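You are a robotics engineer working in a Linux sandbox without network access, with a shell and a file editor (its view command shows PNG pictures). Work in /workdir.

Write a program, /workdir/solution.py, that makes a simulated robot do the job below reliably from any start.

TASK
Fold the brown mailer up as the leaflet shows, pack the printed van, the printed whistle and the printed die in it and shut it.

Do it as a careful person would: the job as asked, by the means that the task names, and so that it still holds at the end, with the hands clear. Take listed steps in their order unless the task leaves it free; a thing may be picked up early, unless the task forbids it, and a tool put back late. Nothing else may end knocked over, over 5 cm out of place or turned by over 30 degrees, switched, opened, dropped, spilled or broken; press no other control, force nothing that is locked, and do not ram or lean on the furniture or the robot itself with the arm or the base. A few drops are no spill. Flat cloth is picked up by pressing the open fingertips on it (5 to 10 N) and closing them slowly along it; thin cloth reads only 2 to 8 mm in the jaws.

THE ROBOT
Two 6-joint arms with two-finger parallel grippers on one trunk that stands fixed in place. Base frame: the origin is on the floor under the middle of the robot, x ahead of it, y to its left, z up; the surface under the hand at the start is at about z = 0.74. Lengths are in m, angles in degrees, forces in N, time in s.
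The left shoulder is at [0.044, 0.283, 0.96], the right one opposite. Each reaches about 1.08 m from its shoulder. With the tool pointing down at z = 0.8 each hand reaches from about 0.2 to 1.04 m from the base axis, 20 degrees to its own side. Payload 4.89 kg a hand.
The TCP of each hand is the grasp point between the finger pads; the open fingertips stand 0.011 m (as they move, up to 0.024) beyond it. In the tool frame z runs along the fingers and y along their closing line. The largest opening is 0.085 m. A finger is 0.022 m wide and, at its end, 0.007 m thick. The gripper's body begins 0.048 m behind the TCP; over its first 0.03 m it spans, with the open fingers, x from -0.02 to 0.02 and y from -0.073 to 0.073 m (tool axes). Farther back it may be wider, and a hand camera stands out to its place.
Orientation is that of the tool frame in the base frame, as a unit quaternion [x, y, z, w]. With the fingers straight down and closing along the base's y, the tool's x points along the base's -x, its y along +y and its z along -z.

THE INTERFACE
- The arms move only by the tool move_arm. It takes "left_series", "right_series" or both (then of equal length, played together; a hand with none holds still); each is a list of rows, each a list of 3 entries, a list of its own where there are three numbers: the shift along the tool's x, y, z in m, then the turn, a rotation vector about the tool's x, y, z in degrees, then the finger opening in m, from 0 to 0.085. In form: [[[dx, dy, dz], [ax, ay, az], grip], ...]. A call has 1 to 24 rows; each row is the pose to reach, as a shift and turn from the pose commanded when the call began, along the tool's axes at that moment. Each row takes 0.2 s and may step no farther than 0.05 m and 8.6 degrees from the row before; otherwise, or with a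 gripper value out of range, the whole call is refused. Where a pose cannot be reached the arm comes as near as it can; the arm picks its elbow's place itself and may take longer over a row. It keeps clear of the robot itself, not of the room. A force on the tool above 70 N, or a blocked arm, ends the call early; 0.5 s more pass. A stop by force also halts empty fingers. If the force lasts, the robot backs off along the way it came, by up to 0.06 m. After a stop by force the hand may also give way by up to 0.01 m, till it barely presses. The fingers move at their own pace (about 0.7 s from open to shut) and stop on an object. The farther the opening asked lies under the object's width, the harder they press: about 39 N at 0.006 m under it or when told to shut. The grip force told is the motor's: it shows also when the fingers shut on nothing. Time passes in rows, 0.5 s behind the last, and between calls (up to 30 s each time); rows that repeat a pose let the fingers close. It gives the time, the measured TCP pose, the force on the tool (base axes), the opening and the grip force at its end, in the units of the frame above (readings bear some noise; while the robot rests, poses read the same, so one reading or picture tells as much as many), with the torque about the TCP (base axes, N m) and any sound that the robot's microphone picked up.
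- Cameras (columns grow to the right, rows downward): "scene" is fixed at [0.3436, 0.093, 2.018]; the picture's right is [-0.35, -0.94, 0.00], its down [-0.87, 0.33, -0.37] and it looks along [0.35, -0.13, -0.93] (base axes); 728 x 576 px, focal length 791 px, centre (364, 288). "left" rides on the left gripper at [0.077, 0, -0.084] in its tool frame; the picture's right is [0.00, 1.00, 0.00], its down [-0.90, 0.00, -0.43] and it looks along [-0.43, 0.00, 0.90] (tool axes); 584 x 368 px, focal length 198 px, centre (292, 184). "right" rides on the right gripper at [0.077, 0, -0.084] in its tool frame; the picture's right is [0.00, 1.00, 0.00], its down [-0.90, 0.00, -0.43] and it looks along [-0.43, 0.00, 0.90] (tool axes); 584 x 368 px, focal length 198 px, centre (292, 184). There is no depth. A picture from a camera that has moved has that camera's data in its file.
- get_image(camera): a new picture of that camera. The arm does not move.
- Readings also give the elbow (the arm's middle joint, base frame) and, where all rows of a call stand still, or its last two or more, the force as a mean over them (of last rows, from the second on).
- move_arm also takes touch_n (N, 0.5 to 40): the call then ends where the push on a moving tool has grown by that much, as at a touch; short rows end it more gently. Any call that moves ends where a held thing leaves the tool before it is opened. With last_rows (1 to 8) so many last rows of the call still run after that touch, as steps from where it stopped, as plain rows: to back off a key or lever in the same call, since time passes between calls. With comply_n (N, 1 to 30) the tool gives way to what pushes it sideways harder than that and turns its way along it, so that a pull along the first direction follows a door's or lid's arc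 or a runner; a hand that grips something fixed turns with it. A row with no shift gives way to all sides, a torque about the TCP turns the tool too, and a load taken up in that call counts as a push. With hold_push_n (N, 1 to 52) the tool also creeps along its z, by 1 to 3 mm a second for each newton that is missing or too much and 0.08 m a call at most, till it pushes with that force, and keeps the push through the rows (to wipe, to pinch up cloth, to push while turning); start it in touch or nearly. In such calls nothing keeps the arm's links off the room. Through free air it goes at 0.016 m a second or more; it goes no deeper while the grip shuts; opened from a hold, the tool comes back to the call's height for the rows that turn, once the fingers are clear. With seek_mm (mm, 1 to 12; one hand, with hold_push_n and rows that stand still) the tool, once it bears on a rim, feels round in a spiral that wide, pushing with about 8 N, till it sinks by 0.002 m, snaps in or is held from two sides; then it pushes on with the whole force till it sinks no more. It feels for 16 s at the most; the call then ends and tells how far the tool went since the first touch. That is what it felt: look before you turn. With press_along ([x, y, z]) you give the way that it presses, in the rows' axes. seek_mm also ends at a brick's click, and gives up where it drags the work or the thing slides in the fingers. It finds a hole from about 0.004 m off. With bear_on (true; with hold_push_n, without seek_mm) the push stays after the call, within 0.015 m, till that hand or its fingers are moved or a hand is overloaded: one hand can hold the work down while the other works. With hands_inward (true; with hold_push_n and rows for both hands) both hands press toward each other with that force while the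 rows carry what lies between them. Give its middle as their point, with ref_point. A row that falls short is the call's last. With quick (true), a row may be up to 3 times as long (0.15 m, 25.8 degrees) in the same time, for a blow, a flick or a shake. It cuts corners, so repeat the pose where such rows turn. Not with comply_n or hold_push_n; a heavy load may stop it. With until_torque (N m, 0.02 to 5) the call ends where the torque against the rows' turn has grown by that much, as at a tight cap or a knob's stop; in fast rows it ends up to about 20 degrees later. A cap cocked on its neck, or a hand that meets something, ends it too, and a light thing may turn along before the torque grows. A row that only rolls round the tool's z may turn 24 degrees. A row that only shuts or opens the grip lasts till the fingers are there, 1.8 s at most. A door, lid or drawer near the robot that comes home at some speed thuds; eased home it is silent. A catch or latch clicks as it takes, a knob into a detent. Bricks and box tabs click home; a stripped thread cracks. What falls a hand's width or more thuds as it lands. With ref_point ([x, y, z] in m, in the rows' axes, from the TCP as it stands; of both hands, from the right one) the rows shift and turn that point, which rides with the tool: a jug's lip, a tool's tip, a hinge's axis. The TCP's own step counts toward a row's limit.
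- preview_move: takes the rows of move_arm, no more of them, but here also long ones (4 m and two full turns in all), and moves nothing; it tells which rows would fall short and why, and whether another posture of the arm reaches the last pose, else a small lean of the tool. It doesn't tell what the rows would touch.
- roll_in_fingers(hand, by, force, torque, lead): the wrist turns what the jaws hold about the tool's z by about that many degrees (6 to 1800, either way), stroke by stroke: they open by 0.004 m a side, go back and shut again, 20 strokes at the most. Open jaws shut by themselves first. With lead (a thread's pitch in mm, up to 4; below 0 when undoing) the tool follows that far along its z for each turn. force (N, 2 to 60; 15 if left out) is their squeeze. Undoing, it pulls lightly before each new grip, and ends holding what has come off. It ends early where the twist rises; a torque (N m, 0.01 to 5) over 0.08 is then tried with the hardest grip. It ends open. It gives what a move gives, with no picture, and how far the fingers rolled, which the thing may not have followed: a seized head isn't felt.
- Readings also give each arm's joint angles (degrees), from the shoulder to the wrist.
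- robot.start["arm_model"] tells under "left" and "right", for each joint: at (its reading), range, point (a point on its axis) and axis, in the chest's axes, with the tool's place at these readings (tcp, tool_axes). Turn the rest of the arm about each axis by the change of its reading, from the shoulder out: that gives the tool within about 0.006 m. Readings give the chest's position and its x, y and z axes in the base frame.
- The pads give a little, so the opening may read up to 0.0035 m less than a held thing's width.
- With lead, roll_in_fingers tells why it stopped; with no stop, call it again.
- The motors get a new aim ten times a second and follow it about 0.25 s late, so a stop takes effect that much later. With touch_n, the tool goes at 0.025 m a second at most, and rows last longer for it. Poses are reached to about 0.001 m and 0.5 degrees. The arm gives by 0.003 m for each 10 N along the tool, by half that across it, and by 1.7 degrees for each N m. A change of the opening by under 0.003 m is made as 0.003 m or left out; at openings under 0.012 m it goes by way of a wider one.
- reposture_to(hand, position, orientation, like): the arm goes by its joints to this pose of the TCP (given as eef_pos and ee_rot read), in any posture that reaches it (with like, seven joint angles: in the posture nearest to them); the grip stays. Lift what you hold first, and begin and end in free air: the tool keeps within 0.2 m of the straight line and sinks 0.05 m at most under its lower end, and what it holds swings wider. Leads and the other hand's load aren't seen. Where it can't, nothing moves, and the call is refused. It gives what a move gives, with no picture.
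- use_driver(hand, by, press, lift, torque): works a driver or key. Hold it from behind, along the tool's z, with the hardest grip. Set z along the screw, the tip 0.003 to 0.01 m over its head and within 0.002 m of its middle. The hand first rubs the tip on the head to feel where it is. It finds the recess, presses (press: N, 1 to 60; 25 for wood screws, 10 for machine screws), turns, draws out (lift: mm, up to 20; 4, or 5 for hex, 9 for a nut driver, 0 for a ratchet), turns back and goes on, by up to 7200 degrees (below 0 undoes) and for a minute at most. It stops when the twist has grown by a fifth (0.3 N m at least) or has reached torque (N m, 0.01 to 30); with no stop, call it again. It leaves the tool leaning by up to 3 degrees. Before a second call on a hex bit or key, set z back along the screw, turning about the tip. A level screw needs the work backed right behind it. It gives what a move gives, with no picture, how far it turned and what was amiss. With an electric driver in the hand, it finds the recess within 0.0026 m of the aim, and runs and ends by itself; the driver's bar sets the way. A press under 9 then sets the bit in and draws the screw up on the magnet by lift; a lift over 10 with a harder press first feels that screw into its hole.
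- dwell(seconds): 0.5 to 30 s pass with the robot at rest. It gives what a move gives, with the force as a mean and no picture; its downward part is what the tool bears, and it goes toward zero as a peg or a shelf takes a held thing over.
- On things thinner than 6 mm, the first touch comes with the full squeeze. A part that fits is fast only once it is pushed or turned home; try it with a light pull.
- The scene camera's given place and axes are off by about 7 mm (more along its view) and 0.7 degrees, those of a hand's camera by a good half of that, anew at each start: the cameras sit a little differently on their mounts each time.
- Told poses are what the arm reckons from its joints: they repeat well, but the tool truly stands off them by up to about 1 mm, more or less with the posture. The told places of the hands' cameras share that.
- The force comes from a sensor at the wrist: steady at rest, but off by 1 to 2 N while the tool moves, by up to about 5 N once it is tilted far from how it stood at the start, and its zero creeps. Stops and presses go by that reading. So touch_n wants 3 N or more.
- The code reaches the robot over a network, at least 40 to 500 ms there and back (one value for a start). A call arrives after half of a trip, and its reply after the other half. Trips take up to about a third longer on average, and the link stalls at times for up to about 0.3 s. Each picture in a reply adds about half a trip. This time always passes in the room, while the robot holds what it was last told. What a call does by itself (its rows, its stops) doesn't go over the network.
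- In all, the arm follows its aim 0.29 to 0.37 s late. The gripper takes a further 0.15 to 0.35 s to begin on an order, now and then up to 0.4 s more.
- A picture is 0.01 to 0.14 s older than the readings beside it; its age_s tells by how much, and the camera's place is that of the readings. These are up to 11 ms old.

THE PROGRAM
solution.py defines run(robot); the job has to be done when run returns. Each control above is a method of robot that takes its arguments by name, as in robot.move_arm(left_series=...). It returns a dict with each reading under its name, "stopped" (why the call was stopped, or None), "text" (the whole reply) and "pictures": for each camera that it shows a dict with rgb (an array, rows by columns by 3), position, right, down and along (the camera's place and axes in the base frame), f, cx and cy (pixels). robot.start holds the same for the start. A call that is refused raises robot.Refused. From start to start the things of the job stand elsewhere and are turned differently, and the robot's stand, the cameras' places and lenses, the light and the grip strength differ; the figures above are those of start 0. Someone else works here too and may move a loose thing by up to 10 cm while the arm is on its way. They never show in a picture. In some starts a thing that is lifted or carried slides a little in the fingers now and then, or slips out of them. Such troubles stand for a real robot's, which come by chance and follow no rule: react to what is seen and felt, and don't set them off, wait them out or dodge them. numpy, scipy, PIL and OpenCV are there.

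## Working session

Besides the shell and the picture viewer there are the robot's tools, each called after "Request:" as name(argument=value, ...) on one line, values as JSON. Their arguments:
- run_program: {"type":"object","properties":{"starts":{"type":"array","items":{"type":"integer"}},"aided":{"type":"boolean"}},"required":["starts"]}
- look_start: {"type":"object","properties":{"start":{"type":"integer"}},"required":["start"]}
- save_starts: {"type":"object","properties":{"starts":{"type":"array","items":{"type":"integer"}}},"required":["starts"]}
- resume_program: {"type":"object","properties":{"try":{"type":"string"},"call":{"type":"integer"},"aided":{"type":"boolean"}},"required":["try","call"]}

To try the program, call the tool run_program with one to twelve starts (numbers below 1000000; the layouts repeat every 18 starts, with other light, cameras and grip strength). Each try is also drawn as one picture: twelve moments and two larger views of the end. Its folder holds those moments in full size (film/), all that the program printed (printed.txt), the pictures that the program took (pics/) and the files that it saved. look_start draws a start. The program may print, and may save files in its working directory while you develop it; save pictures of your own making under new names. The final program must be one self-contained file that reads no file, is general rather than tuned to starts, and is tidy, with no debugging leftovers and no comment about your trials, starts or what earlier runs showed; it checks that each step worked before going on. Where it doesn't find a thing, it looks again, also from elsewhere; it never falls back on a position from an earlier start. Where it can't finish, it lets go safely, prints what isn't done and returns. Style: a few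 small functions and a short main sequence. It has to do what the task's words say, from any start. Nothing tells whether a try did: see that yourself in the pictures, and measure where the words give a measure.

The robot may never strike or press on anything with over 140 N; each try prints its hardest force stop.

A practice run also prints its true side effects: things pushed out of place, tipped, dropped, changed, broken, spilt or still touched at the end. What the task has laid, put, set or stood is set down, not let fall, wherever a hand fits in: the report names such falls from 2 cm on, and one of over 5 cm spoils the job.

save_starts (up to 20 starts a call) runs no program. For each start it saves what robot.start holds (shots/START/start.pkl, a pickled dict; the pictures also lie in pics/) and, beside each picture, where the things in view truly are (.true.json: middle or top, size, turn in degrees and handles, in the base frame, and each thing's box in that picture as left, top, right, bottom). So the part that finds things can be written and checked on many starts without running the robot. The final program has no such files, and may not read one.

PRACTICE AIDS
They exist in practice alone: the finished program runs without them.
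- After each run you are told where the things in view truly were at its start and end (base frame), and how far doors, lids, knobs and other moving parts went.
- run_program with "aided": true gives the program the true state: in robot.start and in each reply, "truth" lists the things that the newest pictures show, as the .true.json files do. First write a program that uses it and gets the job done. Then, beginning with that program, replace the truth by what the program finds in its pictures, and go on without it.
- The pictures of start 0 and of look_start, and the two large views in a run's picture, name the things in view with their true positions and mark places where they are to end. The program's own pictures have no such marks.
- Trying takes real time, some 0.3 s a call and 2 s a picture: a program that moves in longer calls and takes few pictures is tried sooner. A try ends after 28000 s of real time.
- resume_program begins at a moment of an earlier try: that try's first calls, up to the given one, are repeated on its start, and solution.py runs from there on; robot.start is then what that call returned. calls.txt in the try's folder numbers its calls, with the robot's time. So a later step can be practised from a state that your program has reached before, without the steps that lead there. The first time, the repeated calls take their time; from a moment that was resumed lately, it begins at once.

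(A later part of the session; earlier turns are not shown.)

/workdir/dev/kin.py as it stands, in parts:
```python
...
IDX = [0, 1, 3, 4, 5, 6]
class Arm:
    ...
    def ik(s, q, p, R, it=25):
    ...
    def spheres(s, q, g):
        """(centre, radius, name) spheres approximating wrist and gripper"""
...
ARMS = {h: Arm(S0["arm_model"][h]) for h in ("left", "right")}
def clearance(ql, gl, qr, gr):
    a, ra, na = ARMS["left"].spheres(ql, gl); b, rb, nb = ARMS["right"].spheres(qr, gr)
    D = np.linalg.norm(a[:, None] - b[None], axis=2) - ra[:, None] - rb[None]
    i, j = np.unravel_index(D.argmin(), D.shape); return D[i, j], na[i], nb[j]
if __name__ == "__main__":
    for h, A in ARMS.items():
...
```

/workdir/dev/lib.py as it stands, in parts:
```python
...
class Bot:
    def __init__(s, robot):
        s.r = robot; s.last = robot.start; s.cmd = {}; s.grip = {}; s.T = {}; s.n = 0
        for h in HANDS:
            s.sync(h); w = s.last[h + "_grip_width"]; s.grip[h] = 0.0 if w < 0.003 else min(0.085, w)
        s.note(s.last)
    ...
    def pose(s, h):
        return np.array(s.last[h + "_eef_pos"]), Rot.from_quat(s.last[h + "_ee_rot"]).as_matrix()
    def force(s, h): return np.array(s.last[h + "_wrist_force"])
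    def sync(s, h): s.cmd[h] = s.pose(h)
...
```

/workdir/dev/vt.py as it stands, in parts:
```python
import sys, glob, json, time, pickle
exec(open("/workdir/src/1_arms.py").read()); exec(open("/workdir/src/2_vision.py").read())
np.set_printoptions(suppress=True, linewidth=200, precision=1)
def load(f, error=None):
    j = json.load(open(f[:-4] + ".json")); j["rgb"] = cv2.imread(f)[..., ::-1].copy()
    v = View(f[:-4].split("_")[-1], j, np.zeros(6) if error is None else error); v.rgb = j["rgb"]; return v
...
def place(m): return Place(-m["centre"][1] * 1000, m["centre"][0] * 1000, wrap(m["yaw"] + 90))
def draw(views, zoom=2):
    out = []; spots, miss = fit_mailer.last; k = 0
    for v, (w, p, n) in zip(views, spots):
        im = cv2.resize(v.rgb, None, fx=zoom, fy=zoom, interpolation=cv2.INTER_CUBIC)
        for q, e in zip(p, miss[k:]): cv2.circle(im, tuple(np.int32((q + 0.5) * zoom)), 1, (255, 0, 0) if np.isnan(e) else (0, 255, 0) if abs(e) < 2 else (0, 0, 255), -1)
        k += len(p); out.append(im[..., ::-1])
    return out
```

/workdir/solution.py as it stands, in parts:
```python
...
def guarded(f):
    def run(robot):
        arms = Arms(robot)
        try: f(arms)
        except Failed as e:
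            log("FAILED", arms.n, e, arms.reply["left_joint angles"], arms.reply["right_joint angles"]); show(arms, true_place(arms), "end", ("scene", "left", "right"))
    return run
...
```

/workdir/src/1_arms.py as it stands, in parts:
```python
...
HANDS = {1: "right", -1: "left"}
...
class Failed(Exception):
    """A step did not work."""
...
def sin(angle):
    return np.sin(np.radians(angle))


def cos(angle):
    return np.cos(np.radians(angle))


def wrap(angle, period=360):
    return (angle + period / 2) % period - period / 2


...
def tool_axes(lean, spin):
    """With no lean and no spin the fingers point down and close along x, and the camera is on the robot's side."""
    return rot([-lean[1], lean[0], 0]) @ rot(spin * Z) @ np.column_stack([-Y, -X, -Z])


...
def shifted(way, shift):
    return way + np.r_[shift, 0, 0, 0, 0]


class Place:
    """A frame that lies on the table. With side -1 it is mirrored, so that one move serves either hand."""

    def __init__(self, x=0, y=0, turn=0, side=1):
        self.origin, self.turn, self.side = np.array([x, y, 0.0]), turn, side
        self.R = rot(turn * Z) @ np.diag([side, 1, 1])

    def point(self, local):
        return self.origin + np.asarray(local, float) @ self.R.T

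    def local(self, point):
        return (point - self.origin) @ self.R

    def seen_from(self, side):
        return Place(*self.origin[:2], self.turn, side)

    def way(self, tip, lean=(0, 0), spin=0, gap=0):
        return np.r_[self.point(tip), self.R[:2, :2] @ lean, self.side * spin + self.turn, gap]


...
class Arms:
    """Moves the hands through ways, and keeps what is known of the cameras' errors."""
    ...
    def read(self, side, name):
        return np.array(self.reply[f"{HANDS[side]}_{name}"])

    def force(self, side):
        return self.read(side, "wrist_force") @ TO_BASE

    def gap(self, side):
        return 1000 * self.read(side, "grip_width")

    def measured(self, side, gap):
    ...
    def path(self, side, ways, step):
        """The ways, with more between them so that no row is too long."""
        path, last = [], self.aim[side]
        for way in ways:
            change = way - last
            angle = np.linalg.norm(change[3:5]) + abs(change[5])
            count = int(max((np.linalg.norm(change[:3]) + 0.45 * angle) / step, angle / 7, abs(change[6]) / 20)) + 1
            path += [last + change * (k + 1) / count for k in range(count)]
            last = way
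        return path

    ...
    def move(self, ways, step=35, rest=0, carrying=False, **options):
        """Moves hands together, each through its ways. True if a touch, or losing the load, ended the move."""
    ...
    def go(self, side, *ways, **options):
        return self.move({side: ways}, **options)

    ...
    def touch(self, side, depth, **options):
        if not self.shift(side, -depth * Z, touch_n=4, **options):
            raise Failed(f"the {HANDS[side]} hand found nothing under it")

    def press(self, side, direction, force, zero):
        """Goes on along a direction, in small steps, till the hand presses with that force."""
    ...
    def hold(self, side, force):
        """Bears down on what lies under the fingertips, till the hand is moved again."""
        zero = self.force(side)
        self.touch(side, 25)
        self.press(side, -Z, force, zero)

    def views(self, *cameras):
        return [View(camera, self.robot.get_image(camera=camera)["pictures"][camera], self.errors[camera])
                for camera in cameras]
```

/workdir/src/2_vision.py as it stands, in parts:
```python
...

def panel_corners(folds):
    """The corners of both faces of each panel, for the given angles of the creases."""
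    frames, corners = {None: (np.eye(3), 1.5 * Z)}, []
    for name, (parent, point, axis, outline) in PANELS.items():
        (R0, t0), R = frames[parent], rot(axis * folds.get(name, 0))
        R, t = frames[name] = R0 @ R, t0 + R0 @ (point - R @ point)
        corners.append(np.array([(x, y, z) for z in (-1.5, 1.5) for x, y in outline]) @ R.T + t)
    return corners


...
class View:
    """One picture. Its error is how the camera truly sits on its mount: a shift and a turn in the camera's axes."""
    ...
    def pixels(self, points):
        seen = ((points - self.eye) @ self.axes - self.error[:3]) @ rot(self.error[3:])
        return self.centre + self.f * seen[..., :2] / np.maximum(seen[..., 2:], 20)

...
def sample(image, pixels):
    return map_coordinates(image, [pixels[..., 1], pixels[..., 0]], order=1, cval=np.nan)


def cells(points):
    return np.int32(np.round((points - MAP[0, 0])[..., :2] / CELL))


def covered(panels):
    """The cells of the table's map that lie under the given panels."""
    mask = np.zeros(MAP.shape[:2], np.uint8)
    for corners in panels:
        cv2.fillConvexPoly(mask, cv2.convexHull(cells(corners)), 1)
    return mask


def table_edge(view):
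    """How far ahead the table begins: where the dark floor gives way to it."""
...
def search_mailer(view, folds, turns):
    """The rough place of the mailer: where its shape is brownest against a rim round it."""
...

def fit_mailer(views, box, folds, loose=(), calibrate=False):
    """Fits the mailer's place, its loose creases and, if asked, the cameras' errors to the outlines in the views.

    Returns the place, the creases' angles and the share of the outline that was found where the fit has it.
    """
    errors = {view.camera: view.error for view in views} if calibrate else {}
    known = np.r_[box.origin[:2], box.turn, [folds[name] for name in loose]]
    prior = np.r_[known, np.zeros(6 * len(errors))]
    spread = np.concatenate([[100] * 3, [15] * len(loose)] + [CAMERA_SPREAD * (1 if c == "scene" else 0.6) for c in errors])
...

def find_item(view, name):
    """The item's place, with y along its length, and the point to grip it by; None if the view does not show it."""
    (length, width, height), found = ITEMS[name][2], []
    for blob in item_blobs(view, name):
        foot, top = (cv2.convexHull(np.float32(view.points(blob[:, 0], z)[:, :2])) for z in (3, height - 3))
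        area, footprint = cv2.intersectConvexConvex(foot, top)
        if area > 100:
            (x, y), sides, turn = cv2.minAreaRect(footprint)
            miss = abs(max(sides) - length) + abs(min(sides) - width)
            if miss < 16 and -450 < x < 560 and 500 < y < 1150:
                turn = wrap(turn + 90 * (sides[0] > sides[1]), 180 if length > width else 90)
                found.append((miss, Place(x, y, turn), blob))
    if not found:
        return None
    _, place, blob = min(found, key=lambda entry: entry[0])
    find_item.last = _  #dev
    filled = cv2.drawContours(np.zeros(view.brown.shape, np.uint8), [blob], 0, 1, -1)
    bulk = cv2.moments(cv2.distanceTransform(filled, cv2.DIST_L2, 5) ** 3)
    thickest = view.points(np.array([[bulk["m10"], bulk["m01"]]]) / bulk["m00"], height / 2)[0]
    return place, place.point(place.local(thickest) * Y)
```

```bash
cd /workdir; python - <<'E'
s = open("src/1_arms.py").read()
s = s.replace('''class Place:
''', '''def within_reach(side, way):
    """The way, leaning back toward the robot as far as the arm's reach demands."""
    wrist_x = side * (way[0] + 275 * sin(way[3]))
    room = 965 - (430 - wrist_x) ** 2 / 1700 - 0.19 * way[2] - way[1]
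    return np.r_[way[:4], min(way[4], np.degrees(np.arcsin(np.clip(room / 275, -0.6, 1)))), way[5:]]


class Place:
''')
s = s.replace('''        for way in ways:
            change = way - last
''', '''        for way in (within_reach(side, way) for way in ways):
            change = way - last
''')
open("src/1_arms.py", "w").write(s)
E
cat > src/3_handling.py <<'E'

# ---------------------------------------------------------------- looking

STATION_X = 20
MIDDLE = 45 * Y


def step_back(arms, box):
    """Takes both hands to where their cameras see the mailer and they don't hide it from the scene camera."""
    arms.move({side: [box.seen_from(side).way((190, -90, 170), (10, -10))] for side in HANDS}, rest=1)
    return arms.views("scene", "left", "right")


def find_blank(arms, station):
    """The flat blank's place; the cameras are set right by its outline, seen from two sides."""
    for _ in range(3):
        views = step_back(arms, station)
        box = fit_mailer(views[:1], search_mailer(views[0], {}, range(-180, 180, 5)), {}, calibrate=True)[0]
        box, _, match = fit_mailer(views, box, {}, calibrate=True)
        report(arms, "blank", box, {}, match, views)  #dev
        if match > 0.6:
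            return box, views
        station = Place(STATION_X, station.origin[1] - 60)
    raise Failed("the flat mailer was not found")


def calibrate(arms, box, views):
    arms.move({side: [box.seen_from(side).way((150, 100, 100), (0, 0), 150)] for side in HANDS}, rest=1)
    box, _, match = fit_mailer(views + arms.views("left", "right"), box, {}, calibrate=True)
    report(arms, "calibrated", box, {}, match); log("   errors", {k: v.round(2).tolist() for k, v in arms.errors.items()})  #dev
    if match < 0.6:
        raise Failed("the cameras disagree about the mailer's place")
    return box


def look_for(arms, name, station):
    """The item's place and grip point, by the scene camera, or else by the hands' cameras from several places."""
    for shift in ((0, 0), (0, 200), (150, 200), (-150, 200)):
        for view in step_back(arms, Place(*(station.origin[:2] + shift))):
            found = find_item(view, name)
            if found:
                return found
    raise Failed(f"the {name} was not found")


# ---------------------------------------------------------------- the items

def grip_way(side, item, point, gap, height=0):
    """The fingers either side of the item, as near to the table as their lean allows."""
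    way = within_reach(side, np.r_[point[:2], 50, 0, -12, item.turn, gap])
    R = tool_axes(way[3:5], way[5])
    way[2] = height + 2.5 + 11 * abs(R[2, 0]) + (gap / 2 + 4) * abs(R[2, 1])
    return way


def pick(arms, side, name, item, point):
    """Grips the item, looking again on the way down. Returns its middle as seen from the hand, or None."""
    for height in (110, 45, 45, 45):
        arms.go(side, grip_way(side, item, point, 52, height), rest=1)
        found = find_item(arms.views(HANDS[side])[0], name)
        log("   over", name, height, found and (found[0].origin.round(1), round(found[0].turn), round(find_item.last, 1)), truth(arms, name))  #dev
        if not found:
            return None
        moved, turn = np.linalg.norm(found[1] - point), item.turn
        item, point = found
        item = Place(*item.origin[:2], turn + wrap(item.turn - turn, 90 if name == "die" else 180))
        if height < 100 and moved < 8:
            break
    width = ITEMS[name][2][1]
    arms.go(side, grip_way(side, item, point, 52, 24))
    if arms.go(side, grip_way(side, item, point, 52), touch_n=6):
        return None
    arms.go(side, grip_way(side, item, point, width + 10))
    arms.go(side, np.r_[arms.aim[side][:6], width - 10], rest=4)
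    show(arms, side, "gripped")  #dev
    return item.local(item.origin + item.origin - point) if arms.gap(side) > width - 7 else None


def carry(arms, side, ways):
    """Carries what the hand holds through the ways and sets it down under the last. False if it was lost."""
    grip, width = arms.aim[side][6], arms.gap(side)
    ways = [shifted(arms.aim[side], 42 * Z)] + [np.r_[way[:6], grip] for way in ways]
    if arms.go(side, *ways, carrying=True, rest=1) or arms.gap(side) < width - 4:
        show(arms, side, "lost")  #dev
        return False
    show(arms, side, "carried")  #dev
    arms.shift(side, -(arms.aim[side][2] + 2) * Z, touch_n=3, carrying=True)
    show(arms, side, "down")  #dev
    arms.go(side, np.r_[shifted(arms.aim[side], 0.5 * Z)[:6], width + 9], rest=3)
    return True


def put(arms, name, found, route):
    """Takes the item along route(side, offset), where the offset is from the grip to the item's middle."""
    side = 1 if found[1][0] > 0 else -1
    offset = pick(arms, side, name, *found)
    if offset is not None:
        carry(arms, side, route(side, offset))
    up = np.array([*sin(arms.aim[side][3:5]), 1])
    arms.shift(side, (120 - arms.aim[side][2]) * up)


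def distance_to(mask):
    return CELL * cv2.distanceTransform(np.uint8(mask == 0), cv2.DIST_L2, 5)


def free_spot(view, room, near, station):
    """The nearest spot of bare table that is out of the blank's way."""
    light = np.nan_to_num(sample(view.logs[..., 1], view.pixels(MAP)), nan=-9)
    busy = (cv2.morphologyEx(light, cv2.MORPH_GRADIENT, np.ones((3, 3))) > 0.3) | (light < 0)
    x, y = MAP[..., 0], MAP[..., 1] - station.origin[1]
    spots = MAP[(room > 85) & (distance_to(busy) > 65) & (-330 < x) & (x < 400) & (y > 30) & (y < 300)]
    if not len(spots):
        raise Failed("there is no free spot on the table")
    return spots[np.linalg.norm(spots - near, axis=1).argmin()]


def clear_way(arms, course, view):
    """Puts one item aside that lies in the blank's way. False if none does."""
    room = distance_to(covered(place.point(corners) for place in course for corners in panel_corners({})))
    for name in ITEMS:
        found = find_item(view, name) or look_for(arms, name, course[-1])
        if room[tuple(cells(found[0].origin)[::-1])] < 45 + ITEMS[name][2][0] / 3:
            spot = free_spot(view, room, found[0].origin, course[-1])
            log("park", name, found[0].origin.round(), spot)  #dev
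            put(arms, name, found, lambda side, _: [np.r_[spot[:2], height, arms.aim[side][3:]] for height in (50, 20)])
            return True
    return False


PACKED = {"van": ((24, 16), -14), "whistle": ((-24, 14), -14), "die": ((8, -27), 0)}


def route_into(arms, box, name, side, offset):
    """Low over the table to the mailer's side, over its wall and down inside."""
    spot, lean = PACKED[name]
    grip = np.r_[spot, 0] - offset
    beside = box.way((side * 150, -10, 50), (0, -12))
    ways = [beside, shifted(beside, 45 * Z), box.way((grip[0], -10, 95), (0, lean))]
    ways += [box.way((grip[0], grip[1] + (z - 10) * sin(lean), z), (0, lean)) for z in (70, 30)]
    if box.local(arms.aim[side][:3])[1] > 60:
        ways.insert(0, box.way((side * 190, box.local(arms.aim[side][:3])[1] - 40, 50), (0, -12)))
    return ways + [box.way((grip[0], grip[1], 24), (0, lean))]


# ---------------------------------------------------------------- bringing the blank to the table's edge

def course_to(box, station):
    """The places that the blank passes: to the middle of the table, round, and on to the station."""
    goal = station.point(MIDDLE)
    via = goal + 70 * Y * (abs(box.turn) > 10)
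    stops = [np.r_[box.point(MIDDLE)[:2], box.turn], np.r_[via[:2], box.turn], np.r_[via[:2], 0], np.r_[goal[:2], 0]]
    poses = np.vstack([np.linspace(a, b, int(np.abs(b - a).max() / 6) + 2)[1:] for a, b in zip(stops, stops[1:])])
    return [box] + [Place(*Place(*pose).point(-MIDDLE)[:2], pose[2]) for pose in poses]


def slide(arms, course):
    """Presses the open fingertips on the blank and wipes it along the course."""
    side = 1 if course[0].point(30 * Y)[0] > 0 else -1

    def way(place, height):
        return place.way((0, 30, height), spin=-course[0].turn / 2, gap=70)

    arms.go(side, way(course[0], 120), way(course[0], 15), rest=1)
    if fit_mailer(arms.views("scene", HANDS[-side]), course[0], {})[2] > 0.4:
        arms.hold(side, 9)
        show(arms, side, "pressing")  #dev
        arms.go(side, *[way(place, arms.aim[side][2]) for place in course], rest=2)
        show(arms, side, "slid")  #dev
    arms.shift(side, 120 * Z)


def bring_to_edge(arms):
    """Lays the blank with its front wall over the table's edge, with the items out of its way."""
    station = Place(STATION_X, 645)
    for _ in range(14):
        box, views = find_blank(arms, station)
        station = Place(STATION_X, table_edge(views[0]) + 60)
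        course = course_to(box, station)
        if clear_way(arms, course, views[0]):
            continue
        if np.abs((box.origin - station.origin) / (12, 5, 1)).max() < 1 and abs(box.turn) < 2:
            return calibrate(arms, box, views)
        slide(arms, course)
    raise Failed("the mailer could not be brought to the table's edge")

E
cat > src/4_folding.py <<'E'

# ---------------------------------------------------------------- folding

def pushing(point, normal, lean, spin):
    """Where the shut fingertips stand when their foremost edge is on the face through the point."""
    R = tool_axes(lean, spin)
    return point + normal * (1.5 + 11 * abs(normal @ R[:, 0]) + 4.5 * abs(normal @ R[:, 1]))


def wall_way(box, end, x, angle, lean, spin=0):
    """The shut fingers behind the front (end -1) or back (end 1) wall, which stands at the angle."""
    along, normal = end * Y * cos(angle) + Z * sin(angle), end * Y * sin(angle) - Z * cos(angle)
    fingers = tool_axes(lean, spin)[:, 2]
    overhang = max(0, 12 * (normal @ fingers) / max(0.3, abs(along @ fingers)))
    return box.way(pushing((x, end * 51.5, 1.5) + 45 * along, normal, lean, spin) + overhang * normal, lean, spin)


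def feel_table(arms, side, spot):
    """Sets the fingertips just clear of the table."""
    spot = within_reach(side, shifted(spot, 40 * Z))
    arms.go(side, spot, shifted(spot, -28 * Z))
    arms.touch(side, 20)
    arms.go(side, shifted(arms.aim[side], 3 * Z), shifted(arms.aim[side], 0.6 * Z), rest=2)


def press_edge(arms, side, outward, radius, force):
    """Presses the fingers' side on a flap's edge, so that it follows them up.

    Returns the way round the crease at that radius, by angle and by how much nearer to the crease and lower it runs.
    """
    start = arms.press(side, -outward, force, arms.force(side))
    return lambda angle, nearer=0, lower=0: shifted(
        start, ((radius - nearer) * cos(angle) - radius) * outward + ((radius - nearer) * sin(angle) - lower) * Z)


def let_go(arms, side, *ways):
    arms.go(side, shifted(arms.aim[side], 8 * Z), shifted(arms.aim[side], 22 * Z), *ways)


def raise_lid(arms, box):
    """Lifts the lid by the tuck flap's edge, takes it again from lower down and slides down its back."""
    feel_table(arms, 1, box.way((30, 276, 0), spin=170))
    level = arms.aim[1][2] - 11 * sin(-arms.aim[1][4])
    arc = press_edge(arms, 1, box.R @ Y, 151, 8)
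    arms.go(1, *[arc(a, a / 40) for a in (1, 2, 4, 7, *range(10, 35, 3))], rest=1)
    show(arms, 1, "raised", "scene")  #dev
    arms.go(1, arc(28), arc(21, -3), arc(12, -8), arc(3, -8), arc(3, -2), rest=1)
    arms.go(1, *[arc(a, 1, 16) for a in range(10, 91, 4)], box.way((30, 70, 125), spin=170), box.way((30, 45, 105), spin=170))
    show(arms, 1, "up", "scene")  #dev
    arms.go(1, *[box.way((30, y, z), spin=170) for y, z in ((90, 45), (126, 15), (126, level))], step=12, rest=2)
    show(arms, 1, "root", "scene")  #dev


def fold_back_wall(arms, box):
    def behind(angle, lean, spin):
        return wall_way(box, 1, 30, angle, lean, spin)

    arms.move({-1: [box.way((-100, -60, 110), (-20, -40)), *[box.way((15, -28, z), (-20, -52)) for z in (60, 20)]],
               1: [box.way((60, 200, 80), spin=90)]})
    arms.hold(-1, 22)
    show(arms, -1, "hold")  #dev
    raise_lid(arms, box)
    arc = press_edge(arms, 1, box.R @ Y, 59, 10)
    arms.go(1, *[arc(a, min(a / 25, 2), max(0, a - 45) / 3) for a in (2, 4, 7, *range(10, 91, 4))], rest=1)
    show(arms, 1, "90", "scene")  #dev
    arms.go(1, *[behind(a, (np.interp(a, [90, 120], [0, 10]), 0), 170) for a in np.linspace(100, 168, 16)], rest=2)
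    show(arms, 1, "top", "scene")  #dev
    arms.go(1, *[behind(a, (10, np.interp(a, [70, 110, 150], [30, 20, 0])), 165) for a in np.linspace(168, 70, 18)],
            box.way((100, 140, 60), (25, 20), 150), box.way((220, 100, 150), (10, 0), 120))
    let_go(arms, -1, box.way((-60, -60, 120), (-20, -10)))


def fold_front_wall(arms, box):
    def behind(angle):
        return wall_way(box, -1, 25, angle, (20, np.interp(angle, [90, 160], [-45, -30])))

    expect(front=None, **{"front ear": None})  #dev
    arms.move({-1: [box.way(tip, (-22, 0)) for tip in ((-60, 0, 120), (0, 20, 70), (0, 20, 15))],
               1: [box.way((30, -150, z), (20, -45)) for z in (60, -20)]})
    arms.hold(-1, 20)
    show(arms, -1, "hold")  #dev
    arms.go(1, *map(behind, np.linspace(-15, 170, 36)), rest=2)
    show(arms, 1, "top", "scene")  #dev
    arms.go(1, *map(behind, np.linspace(170, 65, 18)), box.way((100, -120, 100), (10, -20)))
    let_go(arms, -1, box.way((0, 0, 70), (-22, 0)), box.way((-100, -20, 130), (-10, -10)))


def hold_floor(arms, box, force=18):
    """The hand across from box.side stands on the mailer's floor."""
    arms.go(-box.side, *[box.way((-21, -2, z), (-14, 0), -62) for z in (130, 15)])
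    arms.hold(-box.side, force)
    show(arms, -box.side, "hold")  #dev


def leave_floor(arms, box):
    let_go(arms, -box.side, box.way((-21, -2, 100), (-14, 0), -62), box.way((-150, -60, 170), (-10, -10)))


def ear_way(box, end, angle):
    """The shut fingers low behind an ear that stands at the angle to its wall."""
    along, normal = np.array([cos(angle), -end * sin(angle), 0]), np.array([sin(angle), end * cos(angle), 0])
    poses = {1: [(40, 15, 90), (40, 10, 90), (35, 0, 90), (25, -12, 70), (20, -25, 30), (12, -28, 0)],
             -1: [(10, -20, 0), (15, -20, 0), (22, -15, 0), (25, -5, 0), (20, 5, 0), (10, 12, 0)]}[end]
    *lean, spin = (np.interp(angle, [-60, 0, 45, 90, 130, 175], values) for values in zip(*poses))
    point = (80, end * 53, 15) + along * np.interp(angle, [20, 60], [39, 34])
    return box.way(pushing(point, normal, lean, spin), lean, spin)


def fold_ears(arms, box):
    side = box.side
    hold_floor(arms, box, 15)
    arms.go(side, box.way((190, -40, 120), (20, -10)))
    for end in (1, -1):
        first, spin = ear_way(box, end, -60), 45 + 45 * end
        arms.go(side, box.way((170, end * 70, 70), (30, 0), spin), shifted(first, box.R @ (35, end * 10, 30)), first)
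        expect(**{("front ear", "back ear")[end > 0]: None}, side=side)  #dev
        arms.go(side, *[ear_way(box, end, a) for a in np.linspace(-50, 172, 24)], rest=2)
        show(arms, side, "top", "scene")  #dev
        arms.go(side, *[ear_way(box, end, a) for a in np.linspace(172, 60, 12)], box.way((140, end * 20, 50), (30, 0), spin))
        expect(**{("front ear", "back ear")[end > 0]: 88}, side=side)  #dev
    arms.go(side, box.way((170, -60, 150), (10, -10)))
    leave_floor(arms, box)


def square_walls(arms, box):
    """Folding the ears pushes the walls outward; this stands them up again."""
    hold_floor(arms, box)
    angles = (50, 60, 70, 80, 90, 90, 90, 70, 50)
    back = [box.way((190, 120, 110), (20, 15)), box.way((60, 125, 50), (15, 28))]
    front = box.way((150, -100, 110), (15, -10))
    arms.go(box.side, *back, *[wall_way(box, 1, 45, a, (15, 28)) for a in angles], *back[::-1])
    arms.go(box.side, front, *[wall_way(box, -1, 45, a, (15, -20)) for a in angles], front)
    leave_floor(arms, box)


def raise_side_flap(arms, box):
    """Lifts the side flap by its edge, then pushes it up from behind till the outer wall stands."""
    def behind(angle):
        radius = np.interp(angle, [10, 35, 100], [119, 110, 104])
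        tip = 92.3 + radius * cos(angle), -10, max(6, radius * sin(angle) - 14)
        return box.way(tip, (np.interp(angle, [10, 60], [15, 25]), 0), 90)

    side = box.side
    expect(outer=None, top=None, inner=None, side=side)  #dev
    feel_table(arms, side, box.way((220, -22, 0), spin=90))
    arc = press_edge(arms, side, box.R @ X, 60, 8)
    arms.go(side, *[arc(a, a / 30) for a in (2, 5, *range(10, 51, 5))], rest=1)
    show(arms, side, "raised", "scene")  #dev
    arms.go(side, arc(40), arc(30, -4), arc(20, -10), box.way((220, -10, 12), (15, 0), 90))
    arms.go(side, *map(behind, range(10, 111, 5)), rest=1)
    arms.go(side, *map(behind, range(100, 49, -10)), box.way((185, -10, 75), (25, 0), 90))
    show(arms, side, "back", "scene")  #dev


def roll_side_wall(arms, box):
    """Pinches the inner wall down over the ears, then presses the wall's top till its tab is home."""
    def astride(x, z, lean, gap):
        return box.way((x - gap / 2 * cos(lean), 0, z + gap / 2 * sin(lean)), (lean, 0), 0, gap)

    side = box.side
    arms.go(side, box.way((185, 0, 70), (30, 0)), astride(195, 25, 40, 70), astride(160, 22, 50, 68))
    arms.go(side, astride(85, 22, 50, 68), step=15, rest=2)
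    arms.go(side, *[astride(85, 22, lean, gap) for lean, gap in ((45, 56), (35, 45), (25, 34), (12, 22))], rest=2)
    arms.go(side, astride(85, 23, 0, 14), box.way((80, 0, 23)), rest=5)
    show(arms, side, "pinched", "scene")  #dev
    arms.go(side, box.way((80, 0, 23), gap=20), box.way((80, 0, 72), gap=20), box.way((79.5, 0, 72)), rest=3)
    expect(outer=90, top=90, inner=90, side=side)  #dev
    arms.touch(side, 20)
    show(arms, side, "top")  #dev
    arms.shift(side, -10 * Z, step=3, rest=3)
    show(arms, side, "pressed", "scene")  #dev
    arms.go(side, box.way((80, 0, 80)), box.way((170, -60, 150), (10, -10)))


def fold_side(arms, box):
    hold_floor(arms, box)
    raise_side_flap(arms, box)
    roll_side_wall(arms, box)
    leave_floor(arms, box)


# ---------------------------------------------------------------- the lid

def wing_way(box, angle):
    """The shut fingers behind a wing that stands at the angle to the upright lid."""
    along, normal = np.array([cos(angle), -sin(angle), 0]), np.array([sin(angle), cos(angle), 0])
    leans = [(45, 10), (45, 8), (48, 0), (48, -15), (40, -30), (28, -40)]
    lean = [np.interp(angle, [-30, 0, 45, 90, 130, 180], values) for values in zip(*leans)]
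    return box.way(pushing((72, 54, 118) + 36 * along, normal, lean, 0), lean)


def fold_wing(arms, box):
    """One hand holds the lid from above while the other folds the wing."""
    def over_lid(y, z, gap):
        return box.way((0, y, z), spin=-90, gap=gap)

    side, first = box.side, wing_way(box, -30)
    expect(lid=None, tuck=None)  #dev
    arms.go(-side, box.way((-100, 0, 235), spin=-45, gap=60), over_lid(66, 235, 60), over_lid(66, 190, 60),
            over_lid(54, 190, 40), over_lid(54, 146, 30), step=25)
    arms.go(-side, over_lid(54, 146, 0), rest=4)
    show(arms, -side, "pinched")  #dev
    expect(lid=0, wing=None, side=side)  #dev
    arms.go(side, box.way((170, 40, 130), (35, 0)), shifted(first, box.R @ (40, 5, 0)), first)
    arms.go(side, *[wing_way(box, a) for a in np.linspace(-20, 177, 21)], rest=2)
    show(arms, side, "top", "scene")  #dev
    arms.go(side, *[wing_way(box, a) for a in np.linspace(177, 65, 12)], box.way((170, -40, 150), (20, -10)))
    arms.go(-side, over_lid(54, 146, 30), over_lid(54, 235, 30), box.way((-170, -30, 235), (-10, -10)))


def lid_corner(lid):
    """Where the tuck flap joins the lid, when that is folded by the angle."""
    return np.array([0, 51.5 - 99.6 * sin(lid), 59.5 + 99.6 * cos(lid)])


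def tuck_point(lid, tuck, distance):
    return lid_corner(lid) + distance * np.array([0, -sin(lid + tuck), cos(lid + tuck)])


def hold_wall(arms, box):
    """The left hand stands on the left wall."""
    arms.go(-1, *[box.way((-81, 5, z), (-32, 0)) for z in (130, 75)])
    arms.hold(-1, 20)
    show(arms, -1, "hold")  #dev


def fold_tuck(arms, box):
    def on_tuck(lid, tuck, distance=12, gap=0):
        return box.way(tuck_point(lid, tuck, distance), (0, -lid - tuck), 90, gap)

    hold_wall(arms, box)
    expect(lid=None, tuck=None, wing=None)  #dev
    arms.go(1, box.way((100, 0, 235), spin=45, gap=50), box.way((0, 54, 235), spin=90, gap=50), on_tuck(0, 0, 30, 50),
            on_tuck(0, 0, gap=20), step=25)
    arms.go(1, on_tuck(0, 0), rest=4)
    show(arms, 1, "pinched")  #dev
    arms.go(1, *[on_tuck(-0.3 * a, a) for a in range(10, 121, 10)], rest=2)
    arms.go(1, *[on_tuck(5 - 0.3 * a, a) for a in range(110, 59, -10)], on_tuck(-13, 60, gap=30), on_tuck(-13, 60, 75, 30),
            box.way((170, -30, 235), (10, -10), 30))
    let_go(arms, -1)


def shut_lid(arms, box):
    """Brings the lid down, bending the tuck flap in between two fingertips, and presses it home."""
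    def behind_lid(lid):
        return box.way(lid_corner(lid) + (0, -20, 4), (0, 25), 90, 50)

    def over_corner(lid, tuck, on_tuck=28):
        a = lid_corner(lid) + 28 * np.array([0, sin(lid), -cos(lid)]) + 1.5 * np.array([0, cos(lid), sin(lid)])
        b = tuck_point(lid, tuck, on_tuck) + 1.5 * np.array([0, cos(lid + tuck), sin(lid + tuck)])
        return box.way((a + b) / 2, (0, np.degrees(np.arctan2(a[2] - b[2], a[1] - b[1])) * -1), 90, np.linalg.norm(a - b))

    hold_wall(arms, box)
    expect(lid=None, tuck=None, wing=None)  #dev
    arms.go(1, box.way((120, -20, 240), (0, -10), 60, 50), box.way((0, 20, 240), (0, -20), 90, 50),
            box.way((0, 85, 200), (0, 15), 90, 50), *map(behind_lid, (-28, -15, 0, 15)), over_corner(35, 68), rest=2)
    arms.go(1, over_corner(45, 80), over_corner(50, 100), over_corner(53, 116), step=15, rest=3)
    show(arms, 1, "53", "scene")  #dev
    arms.go(1, over_corner(60, 116), over_corner(66, 115), over_corner(72, 112, 24), step=15, rest=2)
    show(arms, 1, "72", "scene")  #dev
    arms.go(1, box.way((0, -20, 120), (0, -10), 90, 45), box.way((0, -30, 120), spin=90), rest=3)
    arms.go(1, box.way((0, -34, 75), spin=90), step=10)
    arms.go(1, box.way((0, -36, 58), spin=90), step=4, rest=3)
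    show(arms, 1, "home", "scene")  #dev
    arms.go(1, box.way((0, -36, 110), spin=90), box.way((150, -60, 170), (10, -10)))
    let_go(arms, -1)

E
cat > src/5_main.py <<'E'

# ---------------------------------------------------------------- the job

def each_side(name, angle):
    return {(name, side): angle for side in HANDS}


def side_wall(side):
    return {("outer", side): 90, ("top", side): 90, ("inner", side): 90, "front": 88, "back": 88}


# Each step of the leaflet: its name, what does it, on which side, and the angles at which it leaves the creases.
FOLDING = [
    ("raising the back wall", fold_back_wall, 1, {"back": 84, "lid": -4, "tuck": 0, **each_side("back ear", -30)}),
    ("raising the front wall", fold_front_wall, 1, {"front": 82, **each_side("front ear", -30)}),
    ("folding the right ears", fold_ears, 1, {("back ear", 1): 88, ("front ear", 1): 88, "front": 74, "back": 74}),
    ("folding the left ears", fold_ears, -1, {("back ear", -1): 88, ("front ear", -1): 88, "front": 74, "back": 74}),
    ("squaring the walls", square_walls, 1, {"front": 83, "back": 83}),
    ("rolling the right wall over", fold_side, 1, side_wall(1)),
    ("rolling the left wall over", fold_side, -1, side_wall(-1)),
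]
SHUTTING = [
    ("folding the right wing", fold_wing, 1, {("wing", 1): 91, "lid": 0}),
    ("folding the left wing", fold_wing, -1, {("wing", -1): 91, "lid": 0}),
    ("folding the tuck flap", fold_tuck, 1, {"tuck": 59, "lid": -7}),
    ("shutting the lid", shut_lid, 1, {"tuck": 89, "lid": 90}),
]


def work_through(arms, box, folds, steps):
    for name, step, side, result in steps:
        log("==", name); expect(box=box, folds=folds)  #dev
        step(arms, box.seen_from(side))
        folds = {**folds, **result}
        expect(box=box, folds=folds)  #dev
        views = step_back(arms, box)
        box, seen, match = fit_mailer(views, box, folds, list(folds))
        report(arms, name, box, seen, match, views)  #dev
    return box, folds


def pack(arms, box, name):
    found = look_for(arms, name, box)
    put(arms, name, found, lambda side, offset: route_into(arms, box, name, side, offset))


def run(robot):
    arms = Arms(robot)
    try:
        box = bring_to_edge(arms)
        box, folds = work_through(arms, box, {}, FOLDING)
        for name in ITEMS:
            pack(arms, box, name)
        box, folds = work_through(arms, box, folds, SHUTTING)
    except Failed as trouble:
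        log("FAILED", arms.n, trouble); arms.views("scene", "left", "right")  #dev
        print("Not done:", trouble)
E
cat > src/9_dev.py <<'E'

np.set_printoptions(suppress=True, linewidth=220)
def log(*a):
    with open("log.txt", "a") as f: print(*a, file=f)
def text(arms):
    with open("texts.txt", "a") as f: print(arms.n, arms.reply["text"], file=f)
    if "heard" in arms.reply["text"]: log("   ", arms.n, [l for l in arms.reply["text"].split("\n") if "heard" in l])
def note(arms, r):
    for t in r.get("truth", []) or []: arms.T[t["name"].replace("brown mailer ", "")] = dict(t, n=arms.n)
def _views(self, *cameras):
    out = []
    for c in cameras:
        r = self.robot.get_image(camera=c); self.n += 1; note(self, r); out.append(View(c, r["pictures"][c], self.errors[c]))
    return out
Arms.views = _views
def truth(arms, name):
    m = arms.T.get("printed " + name); return m and f"true {-m['centre'][1] * 1000:.0f} {m['centre'][0] * 1000:.0f} {m['centre'][2] * 1000 - 740:.0f} {wrap(m['yaw'], 180):.0f} tilt {m['tilt']}"
def state(arms, n):
    m = arms.T.get("brown mailer")
    if not m: return ""
    return " ".join("".join(w[0] for w in k.split()) + f"={t['now']:.0f}" + ("" if t["n"] > n else "?") for k, t in sorted(arms.T.items()) if "now" in t and abs(t["now"]) > 0.5) + \
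        f" | {-m['centre'][1] * 1000:.0f} {m['centre'][0] * 1000:.0f} {wrap(m['yaw'] + 90):.0f} tilt {m['tilt']}" + ("" if m["n"] > n else "?")
def short(k): return k[0] if isinstance(k, str) else "rl"[k[1] < 0] + "".join(w[0] for w in k[0].split())
def report(arms, tag, box, folds, match, views=()):
    log(f"[{arms.n}] t={arms.reply['clock']} SEEN {box.origin[:2].round(1)} {box.turn:.1f} m={match:.2f}", " ".join(f"{short(k)}={v:.0f}" for k, v in folds.items()))
    if arms.T: log("     true", state(arms, arms.n - 3))
def show(arms, side, tag, *cams):
    m = arms.measured(side, arms.aim[side][6])
    log(f"[{arms.n}] {tag} {HANDS[side][0]} {np.round(m[:5])} e={np.round(m[:3] - arms.aim[side][:3], 1)} F={np.round(arms.force(side))} w={arms.gap(side):.1f}", (arms.reply["stopped"] or "")[:40])
    if cams and arms.T and PEEK:
        n = arms.n; arms.views(*cams); log("     ", state(arms, n))
PEEK = True
STATE = {}
def expect(box=None, folds=None, side=0, **k):
    if box: STATE.clear(); STATE.update(folds, box=box)
    for name, v in k.items():
        for key in ([name] if name in PANELS else [(name, s) for s in HANDS if side in (0, s)]): STATE[key] = v
E
cat > mk.sh <<'E'
#!/bin/sh
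# ./mk.sh [extra file] : development build;  ./mk.sh final : the stripped program
if [ "$1" = final ]; then cat src/[1-5]*.py | grep -v '#dev' > solution.py
else cat src/[1-5]*.py src/9_dev.py ${1:+dev/$1.py} | grep -v "${SKIP:-#dev2}" > solution.py; fi
E
cat > dev/dry.py <<'E'
"""Dry run of solution.py: kinematics only, with vision replaced by the nominal state.  dry.py edge [wall]"""
import sys, os, pickle, numpy as np, json, cv2
sys.path.insert(0, "/workdir/dev")
from kin import *
ns = {}; EDGE = float(sys.argv[1]) if len(sys.argv) > 1 else 585; WALL = float(sys.argv[2]) if len(sys.argv) > 2 else 590
def distances(pts, ang):
    out = {}; folds = {k: v or 0 for k, v in ang.items() if k != "box"}
    for (n, (_, _, _, poly)), c in zip(ns["PANELS"].items(), ns["panel_corners"](folds)):
        if n in ang and ang[n] is None: continue
        k = len(poly); mid = (c[:k] + c[k:]) / 2; A = np.linalg.lstsq(np.c_[poly, np.ones(k)], mid, rcond=None)[0]
        q = (pts - A[2]) @ np.column_stack([A[0], A[1], np.cross(A[0], A[1])])
        d = np.array([max(0, -cv2.pointPolygonTest(np.float32(poly), (float(a), float(b)), True)) for a, b in q[:, :2]])
        out[n] = np.hypot(d, q[:, 2]) - 1.5
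    return out
class Fake:
    class Refused(Exception): pass
    def __init__(s, start=11):
        s.start = pickle.load(open(f"/workdir/shots/{start}/start.pkl", "rb")); s.start.pop("truth", None); s.n = 0; s.t = 0
        s.q = {h: np.radians(np.array(s.start[h + "_joint angles"])[IDX]) for h in ARMS}; s.g = {h: 0.085 for h in ARMS}
        s.cmd = {h: (np.array(s.start[h + "_eef_pos"]), Rot.from_quat(s.start[h + "_ee_rot"]).as_matrix()) for h in ARMS}
    def reply(s, stopped=None):
        r = {"clock": round(s.t, 1), "stopped": stopped, "text": "", "pictures": s.start["pictures"]}
        for h in ARMS:
            j = np.zeros(7); j[IDX] = np.degrees(s.q[h])
            r.update({h + "_eef_pos": s.cmd[h][0], h + "_ee_rot": Rot.from_matrix(s.cmd[h][1]).as_quat(), h + "_wrist_force": np.zeros(3), h + "_grip_width": max(s.g[h], 0.022), h + "_joint angles": j})
        return r
    def get_image(s, camera): s.n += 1; return s.reply()
    def move_arm(s, left_series=None, right_series=None, **kw):
        s.n += 1; ser = {h: v for h, v in (("left", left_series), ("right", right_series)) if v}
        base = dict(s.cmd); worst = (1, 0, 0); notes = {}; stopped = None
        for i in range(len(next(iter(ser.values())))):
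            s.t += 0.2
            for h, rows in ser.items():
                d, a, g = rows[i]; p0, R0 = base[h]; p, R = p0 + R0 @ d, R0 @ Rot.from_rotvec(a, degrees=True).as_matrix()
                if np.linalg.norm(p - s.cmd[h][0]) > 0.05 or np.degrees(Rot.from_matrix(R.T @ s.cmd[h][1]).magnitude()) > 8.6: notes["step"] = i
                s.q[h], e, ea = ARMS[h].ik(s.q[h], p, R); s.cmd[h] = (p, R); s.g[h] = g; q = np.degrees(s.q[h])
                if e > 0.001 or ea > 0.5: notes[h + " short"] = (i, round(e * 1000), round(ea), np.round(q))
                elif q[2] < 12 or abs(q[5]) > 171 or not 15 < q[4] < 165: notes[h + " limit"] = (i, np.round(q))
                c, r, nm = ARMS[h].spheres(s.q[h], g); low = np.where(c[:, 0] + r > EDGE / 1000, c[:, 2] - r - 0.74, 1); low[[n == "pad" for n in nm]] = 1
                if (c[:, 1] - r).min() < -WALL / 1000 + 0.03: notes["wall"] = (i, round((c[:, 1] - r).min(), 3))
                if low.min() < 0.002: notes[h + " low"] = (i, nm[low.argmin()], round(low.min() * 1000))
                if ns.get("STATE"):
                    pts = ns["STATE"]["box"].seen_from(1).local((c - [0, 0, 0.74]) @ ns["TO_BASE"] * 1000); keep = np.array([n not in ("fore", "w1", "w2") for n in nm])
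                    for pn, dist in distances(pts[keep], ns["STATE"]).items():
                        dist = dist - r[keep] * 1000; names = np.array(nm)[keep]
                        if pn == "floor" or ns["STATE"].get(pn, 0) == 0 or not os.environ.get("PADS"): dist[(names == "pad") | (names == "finger")] = 9
                        key = h[0] + ">" + ns["short"](pn)
                        if dist.min() < min(1, notes.get(key, (0, 9))[1]): notes[key] = (i, round(dist.min()), str(names[dist.argmin()]))
                if "touch_n" in kw and p[2] < p0[2] - 1e-3 and p[2] + 0.0242 * R[2, 2] - 0.011 * abs(R[2, 0]) < 0.7405:
                    s.cmd[h] = (p + [0, 0, 0.741 - (p[2] + 0.0242 * R[2, 2] - 0.011 * abs(R[2, 0]))], R); stopped = "touch"; notes.pop(h + " low", None)
            worst = min(worst, clearance(s.q["left"], s.g["left"], s.q["right"], s.g["right"]))
            if stopped: break
        if kw.get("touch_n", 9) < 5: stopped = "touch"
        if worst[0] < 0.015: notes["arms"] = (round(worst[0] * 1000), *worst[1:])
        if notes: print(" ", s.n, sys._getframe(2).f_code.co_name, sys._getframe(3).f_code.co_name, str(notes).replace("'", "").replace("array", "").replace("  ", " ").replace("np.float64", ""))
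        return s.reply(stopped)
if __name__ == "__main__":
    os.makedirs("/tmp/dry", exist_ok=True); src = open("/workdir/solution.py").read(); os.chdir("/tmp/dry")
    exec(src, ns); P = ns["Place"]; box = P(ns["STATION_X"], EDGE + 60); only = os.environ.get("ONLY", "")
    ns["log"] = lambda *a: print(*a) if a[0] in ("==", "FAILED") else None
    ns["fit_mailer"] = lambda views, box, folds, *a, **k: (box, folds, 1); ns["Arms"].press = lambda s, side, *a: s.aim[side]
    items = {"van": P(330, 900, 60), "whistle": P(427, 1043, -80), "die": P(-200, 1005, 40)}; ns["find_item"] = lambda v, n: (items[n], items[n].origin); ns["find_item"].last = 0
    ns["bring_to_edge"] = lambda arms: (ns["step_back"](arms, box), ns["calibrate"](arms, box, []), ns["step_back"](arms, box))[1]
    ns["run"](Fake())
E
./mk.sh; python dev/dry.py 635 590 2>&1 | cut -c1-220
```

```text
== raising the back wall
  15 go shift {l>f: (0, -2, knuckle)}
== raising the front wall
  34 fold_front_wall work_through {l>t: (9, -13, block), l>l: (9, -16, block), l>lw: (9, -2, block)}
  35 go shift {l>l: (0, -19, block), l>lw: (0, -5, block)}
  37 go fold_front_wall {arms: (14, cam, link)}
  38 go fold_front_wall {arms: (14, cam, link)}
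  39 go let_go {l>l: (0, -17, block), l>t: (1, -13, block), l>lw: (0, -4, block)}
== folding the right ears
  45 go shift {l>l: (0, 1, link)}
  49 go fold_ears {arms: (13, palm, link)}
  50 go fold_ears {arms: (13, palm, link)}
  53 go fold_ears {arms: (14, palm, link)}
  54 go fold_ears {arms: (14, palm, link)}
  55 go fold_ears {arms: (14, palm, link)}
== folding the left ears
  67 go fold_ears {arms: (13, link, palm)}
  68 go fold_ears {arms: (13, link, palm)}
  71 go fold_ears {arms: (14, link, palm)}
  72 go fold_ears {arms: (14, link, palm)}
  73 go fold_ears {arms: (14, link, palm)}
== squaring the walls
  82 go square_walls {r>l: (17, -24, palm), r>rw: (17, -24, palm), r>t: (17, -22, palm)}
== rolling the right wall over
  102 go roll_side_wall {arms: (14, block, link)}
  103 go roll_side_wall {arms: (14, block, link)}
  105 go shift {arms: (14, block, link)}
== rolling the left wall over
  112 go hold_floor {r>l: (14, -1, link), r>rw: (14, 0, link)}
  113 go shift {r>b: (0, 0, link), r>l: (0, -4, link), r>rt: (0, 1, link), r>ri: (0, 1, link), r>rw: (0, -2, link)}
  123 go roll_side_wall {l>lw: (6, 0, block)}
  124 go roll_side_wall {l>lw: (1, -3, block), l>l: (1, -3, block), l>t: (1, 0, block), arms: (14, link, block)}
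  125 go roll_side_wall {l>l: (0, -2, block), l>lw: (1, -2, block), arms: (14, link, block)}
  127 go shift {arms: (14, link, block)}
  129 go let_go {r>l: (0, -2, link), r>rw: (0, 0, link)}
  146 go carry {r>rw: (13, -12, link)}
  148 go shift {r>rt: (0, 1, link), r>ri: (0, 1, link)}
  149 go carry {r>rt: (3, -1, link), r>ri: (3, -1, link)}
  155 go pick {wall: (16, (-0.602))}
  157 go pick {wall: (2, (-0.602))}
  159 go pick {wall: (0, (-0.602))}
  160 go pick {wall: (0, (-0.602))}
  161 go pick {wall: (1, (-0.602))}
  162 go pick {wall: (5, (-0.602))}
  163 go carry {wall: (3, (-0.571)), r>rw: (20, -11, link)}
  165 go shift {r>lt: (0, 1, link), r>li: (0, 1, link)}
  166 go carry {r>lt: (3, -1, link), r>li: (3, -1, link)}
  180 go carry {l>lw: (14, -11, link)}
== folding the right wing
== folding the left wing
== folding the tuck flap
  206 go shift {l>lw: (0, 1, link)}
== shutting the lid
```

```bash
cd /workdir; for r in 024 025 026 027 028; do echo == $r; grep -v missing runs/${r}_start11/log.txt | grep "bw=" | tr -d '?' | cut -c7-110 | sed -n '1~3p' | tail -7; done
```

```text
== 024
bw=78 fw=85 lbe=-32 l=-2 rbe=-32 tf=-1 | [0.646, -0.081, 0.741] -90.0 0 
bw=84 fw=81 lbe=-32 lfe=-27 l=-2 rbe=88 rfe=-27 tf=-1 | [0.646, -0.081, 0.741] -90.0 0 
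bw=78 fw=85 lbe=-32 lfe=-27 l=-2 rbe=87 rfe=94 tf=-1 | [0.647, -0.081, 0.741] -90.0 0 
bw=86 fw=71 lbe=90 lfe=-27 l=-2 rbe=87 rfe=91 tf=-1 | [0.647, -0.08, 0.741] -90.0 0 
bw=68 fw=84 lbe=85 lfe=97 l=-2 rbe=87 rfe=91 tf=-1 | [0.647, -0.08, 0.741] -90.0 0 
bw=68 fw=72 lbe=85 lfe=91 l=-2 rbe=87 rfe=91 tf=-1 | [0.647, -0.081, 0.741] -90.0 0 
== 025
bw=84 fw=82 lbe=85 lfe=91 l=-7 rbe=87 rfe=91 | [0.647, -0.081, 0.741] -90.0 0 
bw=84 fw=82 lbe=85 lfe=91 l=-7 rbe=87 rfe=91 riw=43 row=17 rwt=8 | [0.648, -0.08, 0.741] -90.0 0 
bw=84 fw=82 lbe=85 lfe=91 l=-7 rbe=87 rfe=80 riw=84 row=41 rwt=9 | [0.648, -0.08, 0.741] -90.0 0 
bw=84 fw=82 lbe=85 lfe=91 l=-7 rbe=87 rfe=81 riw=111 row=43 rwt=9 | [0.648, -0.08, 0.741] -90.0 0 
== 026
bw=84 fw=82 lbe=85 lfe=91 l=-7 rbe=87 rfe=91 riw=42 rwt=12 | [0.648, -0.08, 0.741] -90.0 0 
bw=84 fw=82 lbe=85 lfe=91 l=-7 rbe=87 rfe=91 riw=42 row=58 rwt=13 | [0.648, -0.08, 0.741] -90.0 0 
bw=84 fw=82 lbe=85 lfe=91 l=-7 rbe=87 rfe=91 riw=22 row=65 rwt=2 | [0.648, -0.08, 0.741] -90.0 0 
== 027
bw=84 fw=82 lbe=85 lfe=91 l=-7 rbe=87 rfe=91 riw=42 rwt=12 | [0.648, -0.08, 0.741] -90.0 0 
bw=84 fw=82 lbe=85 lfe=91 l=-7 rbe=87 rfe=91 riw=42 row=58 rwt=13 | [0.648, -0.08, 0.741] -90.0 0 
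bw=84 fw=82 lbe=85 lfe=91 l=-7 rbe=87 rfe=91 riw=22 row=64 rwt=2 | [0.648, -0.08, 0.741] -90.0 0 
bw=83 fw=82 lbe=85 lfe=91 l=-7 rbe=89 rfe=89 riw=79 row=89 rwt=83 | [0.648, -0.08, 0.741] -90.0 0 
bw=83 fw=82 lbe=85 lfe=91 l=-7 rbe=90 rfe=90 riw=109 row=90 rwt=70 | [0.648, -0.081, 0.741] -90.0 0 
== 028
bw=83 fw=82 lbe=85 lfe=91 rbe=90 rfe=90 riw=109 row=90 rwt=70 | [0.648, -0.081, 0.741] -90.0 0 
bw=83 fw=82 lbe=85 lfe=91 rbe=89 rfe=90 riw=99 row=90 rwt=80 | [0.648, -0.081, 0.741] -90.0 0 
bw=88 fw=88 lbe=85 lfe=91 l=-7 rbe=90 rfe=90 riw=90 row=90 rwt=89 tf=-1 | [0.649, -0.08, 0.741] -90.0 0 
```

```bash
cd /workdir; python - <<'E'
import re
def sub(f, a, b):
    s = open(f).read(); assert a in s, a; open(f, "w").write(s.replace(a, b))
F, H, M = "src/4_folding.py", "src/3_handling.py", "src/5_main.py"
sub(F, "box.way(tip, (-22, 0)) for tip in ((-60, 0, 120), (0, 20, 70), (0, 20, 15))", "box.way(tip, (-26, -8)) for tip in ((-60, 0, 120), (0, 20, 70), (0, 20, 15))")
sub(F, "box.way((0, 0, 70), (-22, 0)), box.way((-100, -20, 130)", "box.way((0, 0, 70), (-26, -8)), box.way((-100, -20, 130)")
sub(F, "box.way((-21, -2, z), (-14, 0), -62)", "box.way((-22, -5, z), (-14, -2), -60)")
sub(F, "box.way((-21, -2, 100), (-14, 0), -62)", "box.way((-22, -5, 100), (-14, -2), -60)")
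sub(H, "np.r_[point[:2], 50, 0, -12, item.turn, gap]", "np.r_[point[:2], 50, -np.clip(point[0] / 4 - 90, 0, 20), -12, item.turn, gap]")
sub(H, '''    for height in (110, 45, 45, 45):
''', '''    arms.go(side, shifted(arms.aim[side], 70 * Z), grip_way(side, item, point, 52, 230))
    for height in (110, 45, 45, 45):
''')
sub(H, '''    up = np.array([*sin(arms.aim[side][3:5]), 1])
    arms.shift(side, (120 - arms.aim[side][2]) * up)
''', '''    clear = shifted(arms.aim[side], (100 - arms.aim[side][2]) * np.array([*sin(arms.aim[side][3:5]), 1]))
    arms.go(side, clear, shifted(clear, 130 * Z))
''')
s = open(H).read(); i, j = s.index("    beside = box.way"), s.index("# ---------------------------------------------------------------- bringing")
s = s[:i] + '''    behind = np.clip(box.local(arms.aim[side][:3])[1], -15, 220)
    outside = [(side * 215, behind, 50), (side * 170, -15, 50), (side * 150, -15, 95), (grip[0], -10, 95)]
    inside = [(grip[0], grip[1] + (z - 24) * sin(lean), z) for z in (70, 24)]
    return [box.way(tip, (0, -12)) for tip in outside] + [box.way(tip, (0, lean)) for tip in inside]


''' + s[j:]
open(H, "w").write(s)
sub(M, '''    ("squaring the walls", square_walls, 1, {"front": 83, "back": 83}),\n''', "")
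E
./mk.sh; python dev/dry.py 635 640 2>&1 | grep -v "arms: (1[34]" | cut -c1-220; echo; python dev/dry.py 585 590 2>&1 | grep -E "short|limit|wall:|low|step" | cut -c1-200
```

```text
== raising the back wall
  15 go shift {l>f: (0, -2, knuckle)}
== raising the front wall
  35 go shift {l>l: (0, -2, block)}
== folding the right ears
== folding the left ears
== rolling the right wall over
== rolling the left wall over
  103 go shift {r>f: (0, -1, link), r>rt: (0, -1, link), r>ri: (0, -1, link)}
  113 go roll_side_wall {l>lw: (6, 0, block)}
  139 go shift {r>rt: (0, 1, link), r>ri: (0, 1, link)}
  140 go carry {r>rt: (3, -1, link), r>ri: (3, -1, link)}
  157 go shift {r>lt: (0, 1, link), r>li: (0, 1, link)}
  158 go carry {r>lt: (3, -1, link), r>li: (3, -1, link)}
== folding the right wing
== folding the left wing
== folding the tuck flap
  199 go shift {l>lw: (0, 1, link)}
== shutting the lid
```

```bash
cd /workdir; sed -i 's/(-22, -5, z), (-14, -2), -60/(-20, -3, z), (-14, -1), -60/; s/(-22, -5, 100), (-14, -2), -60/(-20, -3, 100), (-14, -1), -60/' src/4_folding.py; sed -i 's/((24, 16), -14), "whistle": ((-24, 14)/((22, 16), -14), "whistle": ((-22, 14)/' src/3_handling.py; ./mk.sh; python -c "import ast;ast.parse(open('solution.py').read())"
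```

```text
(no output)
```

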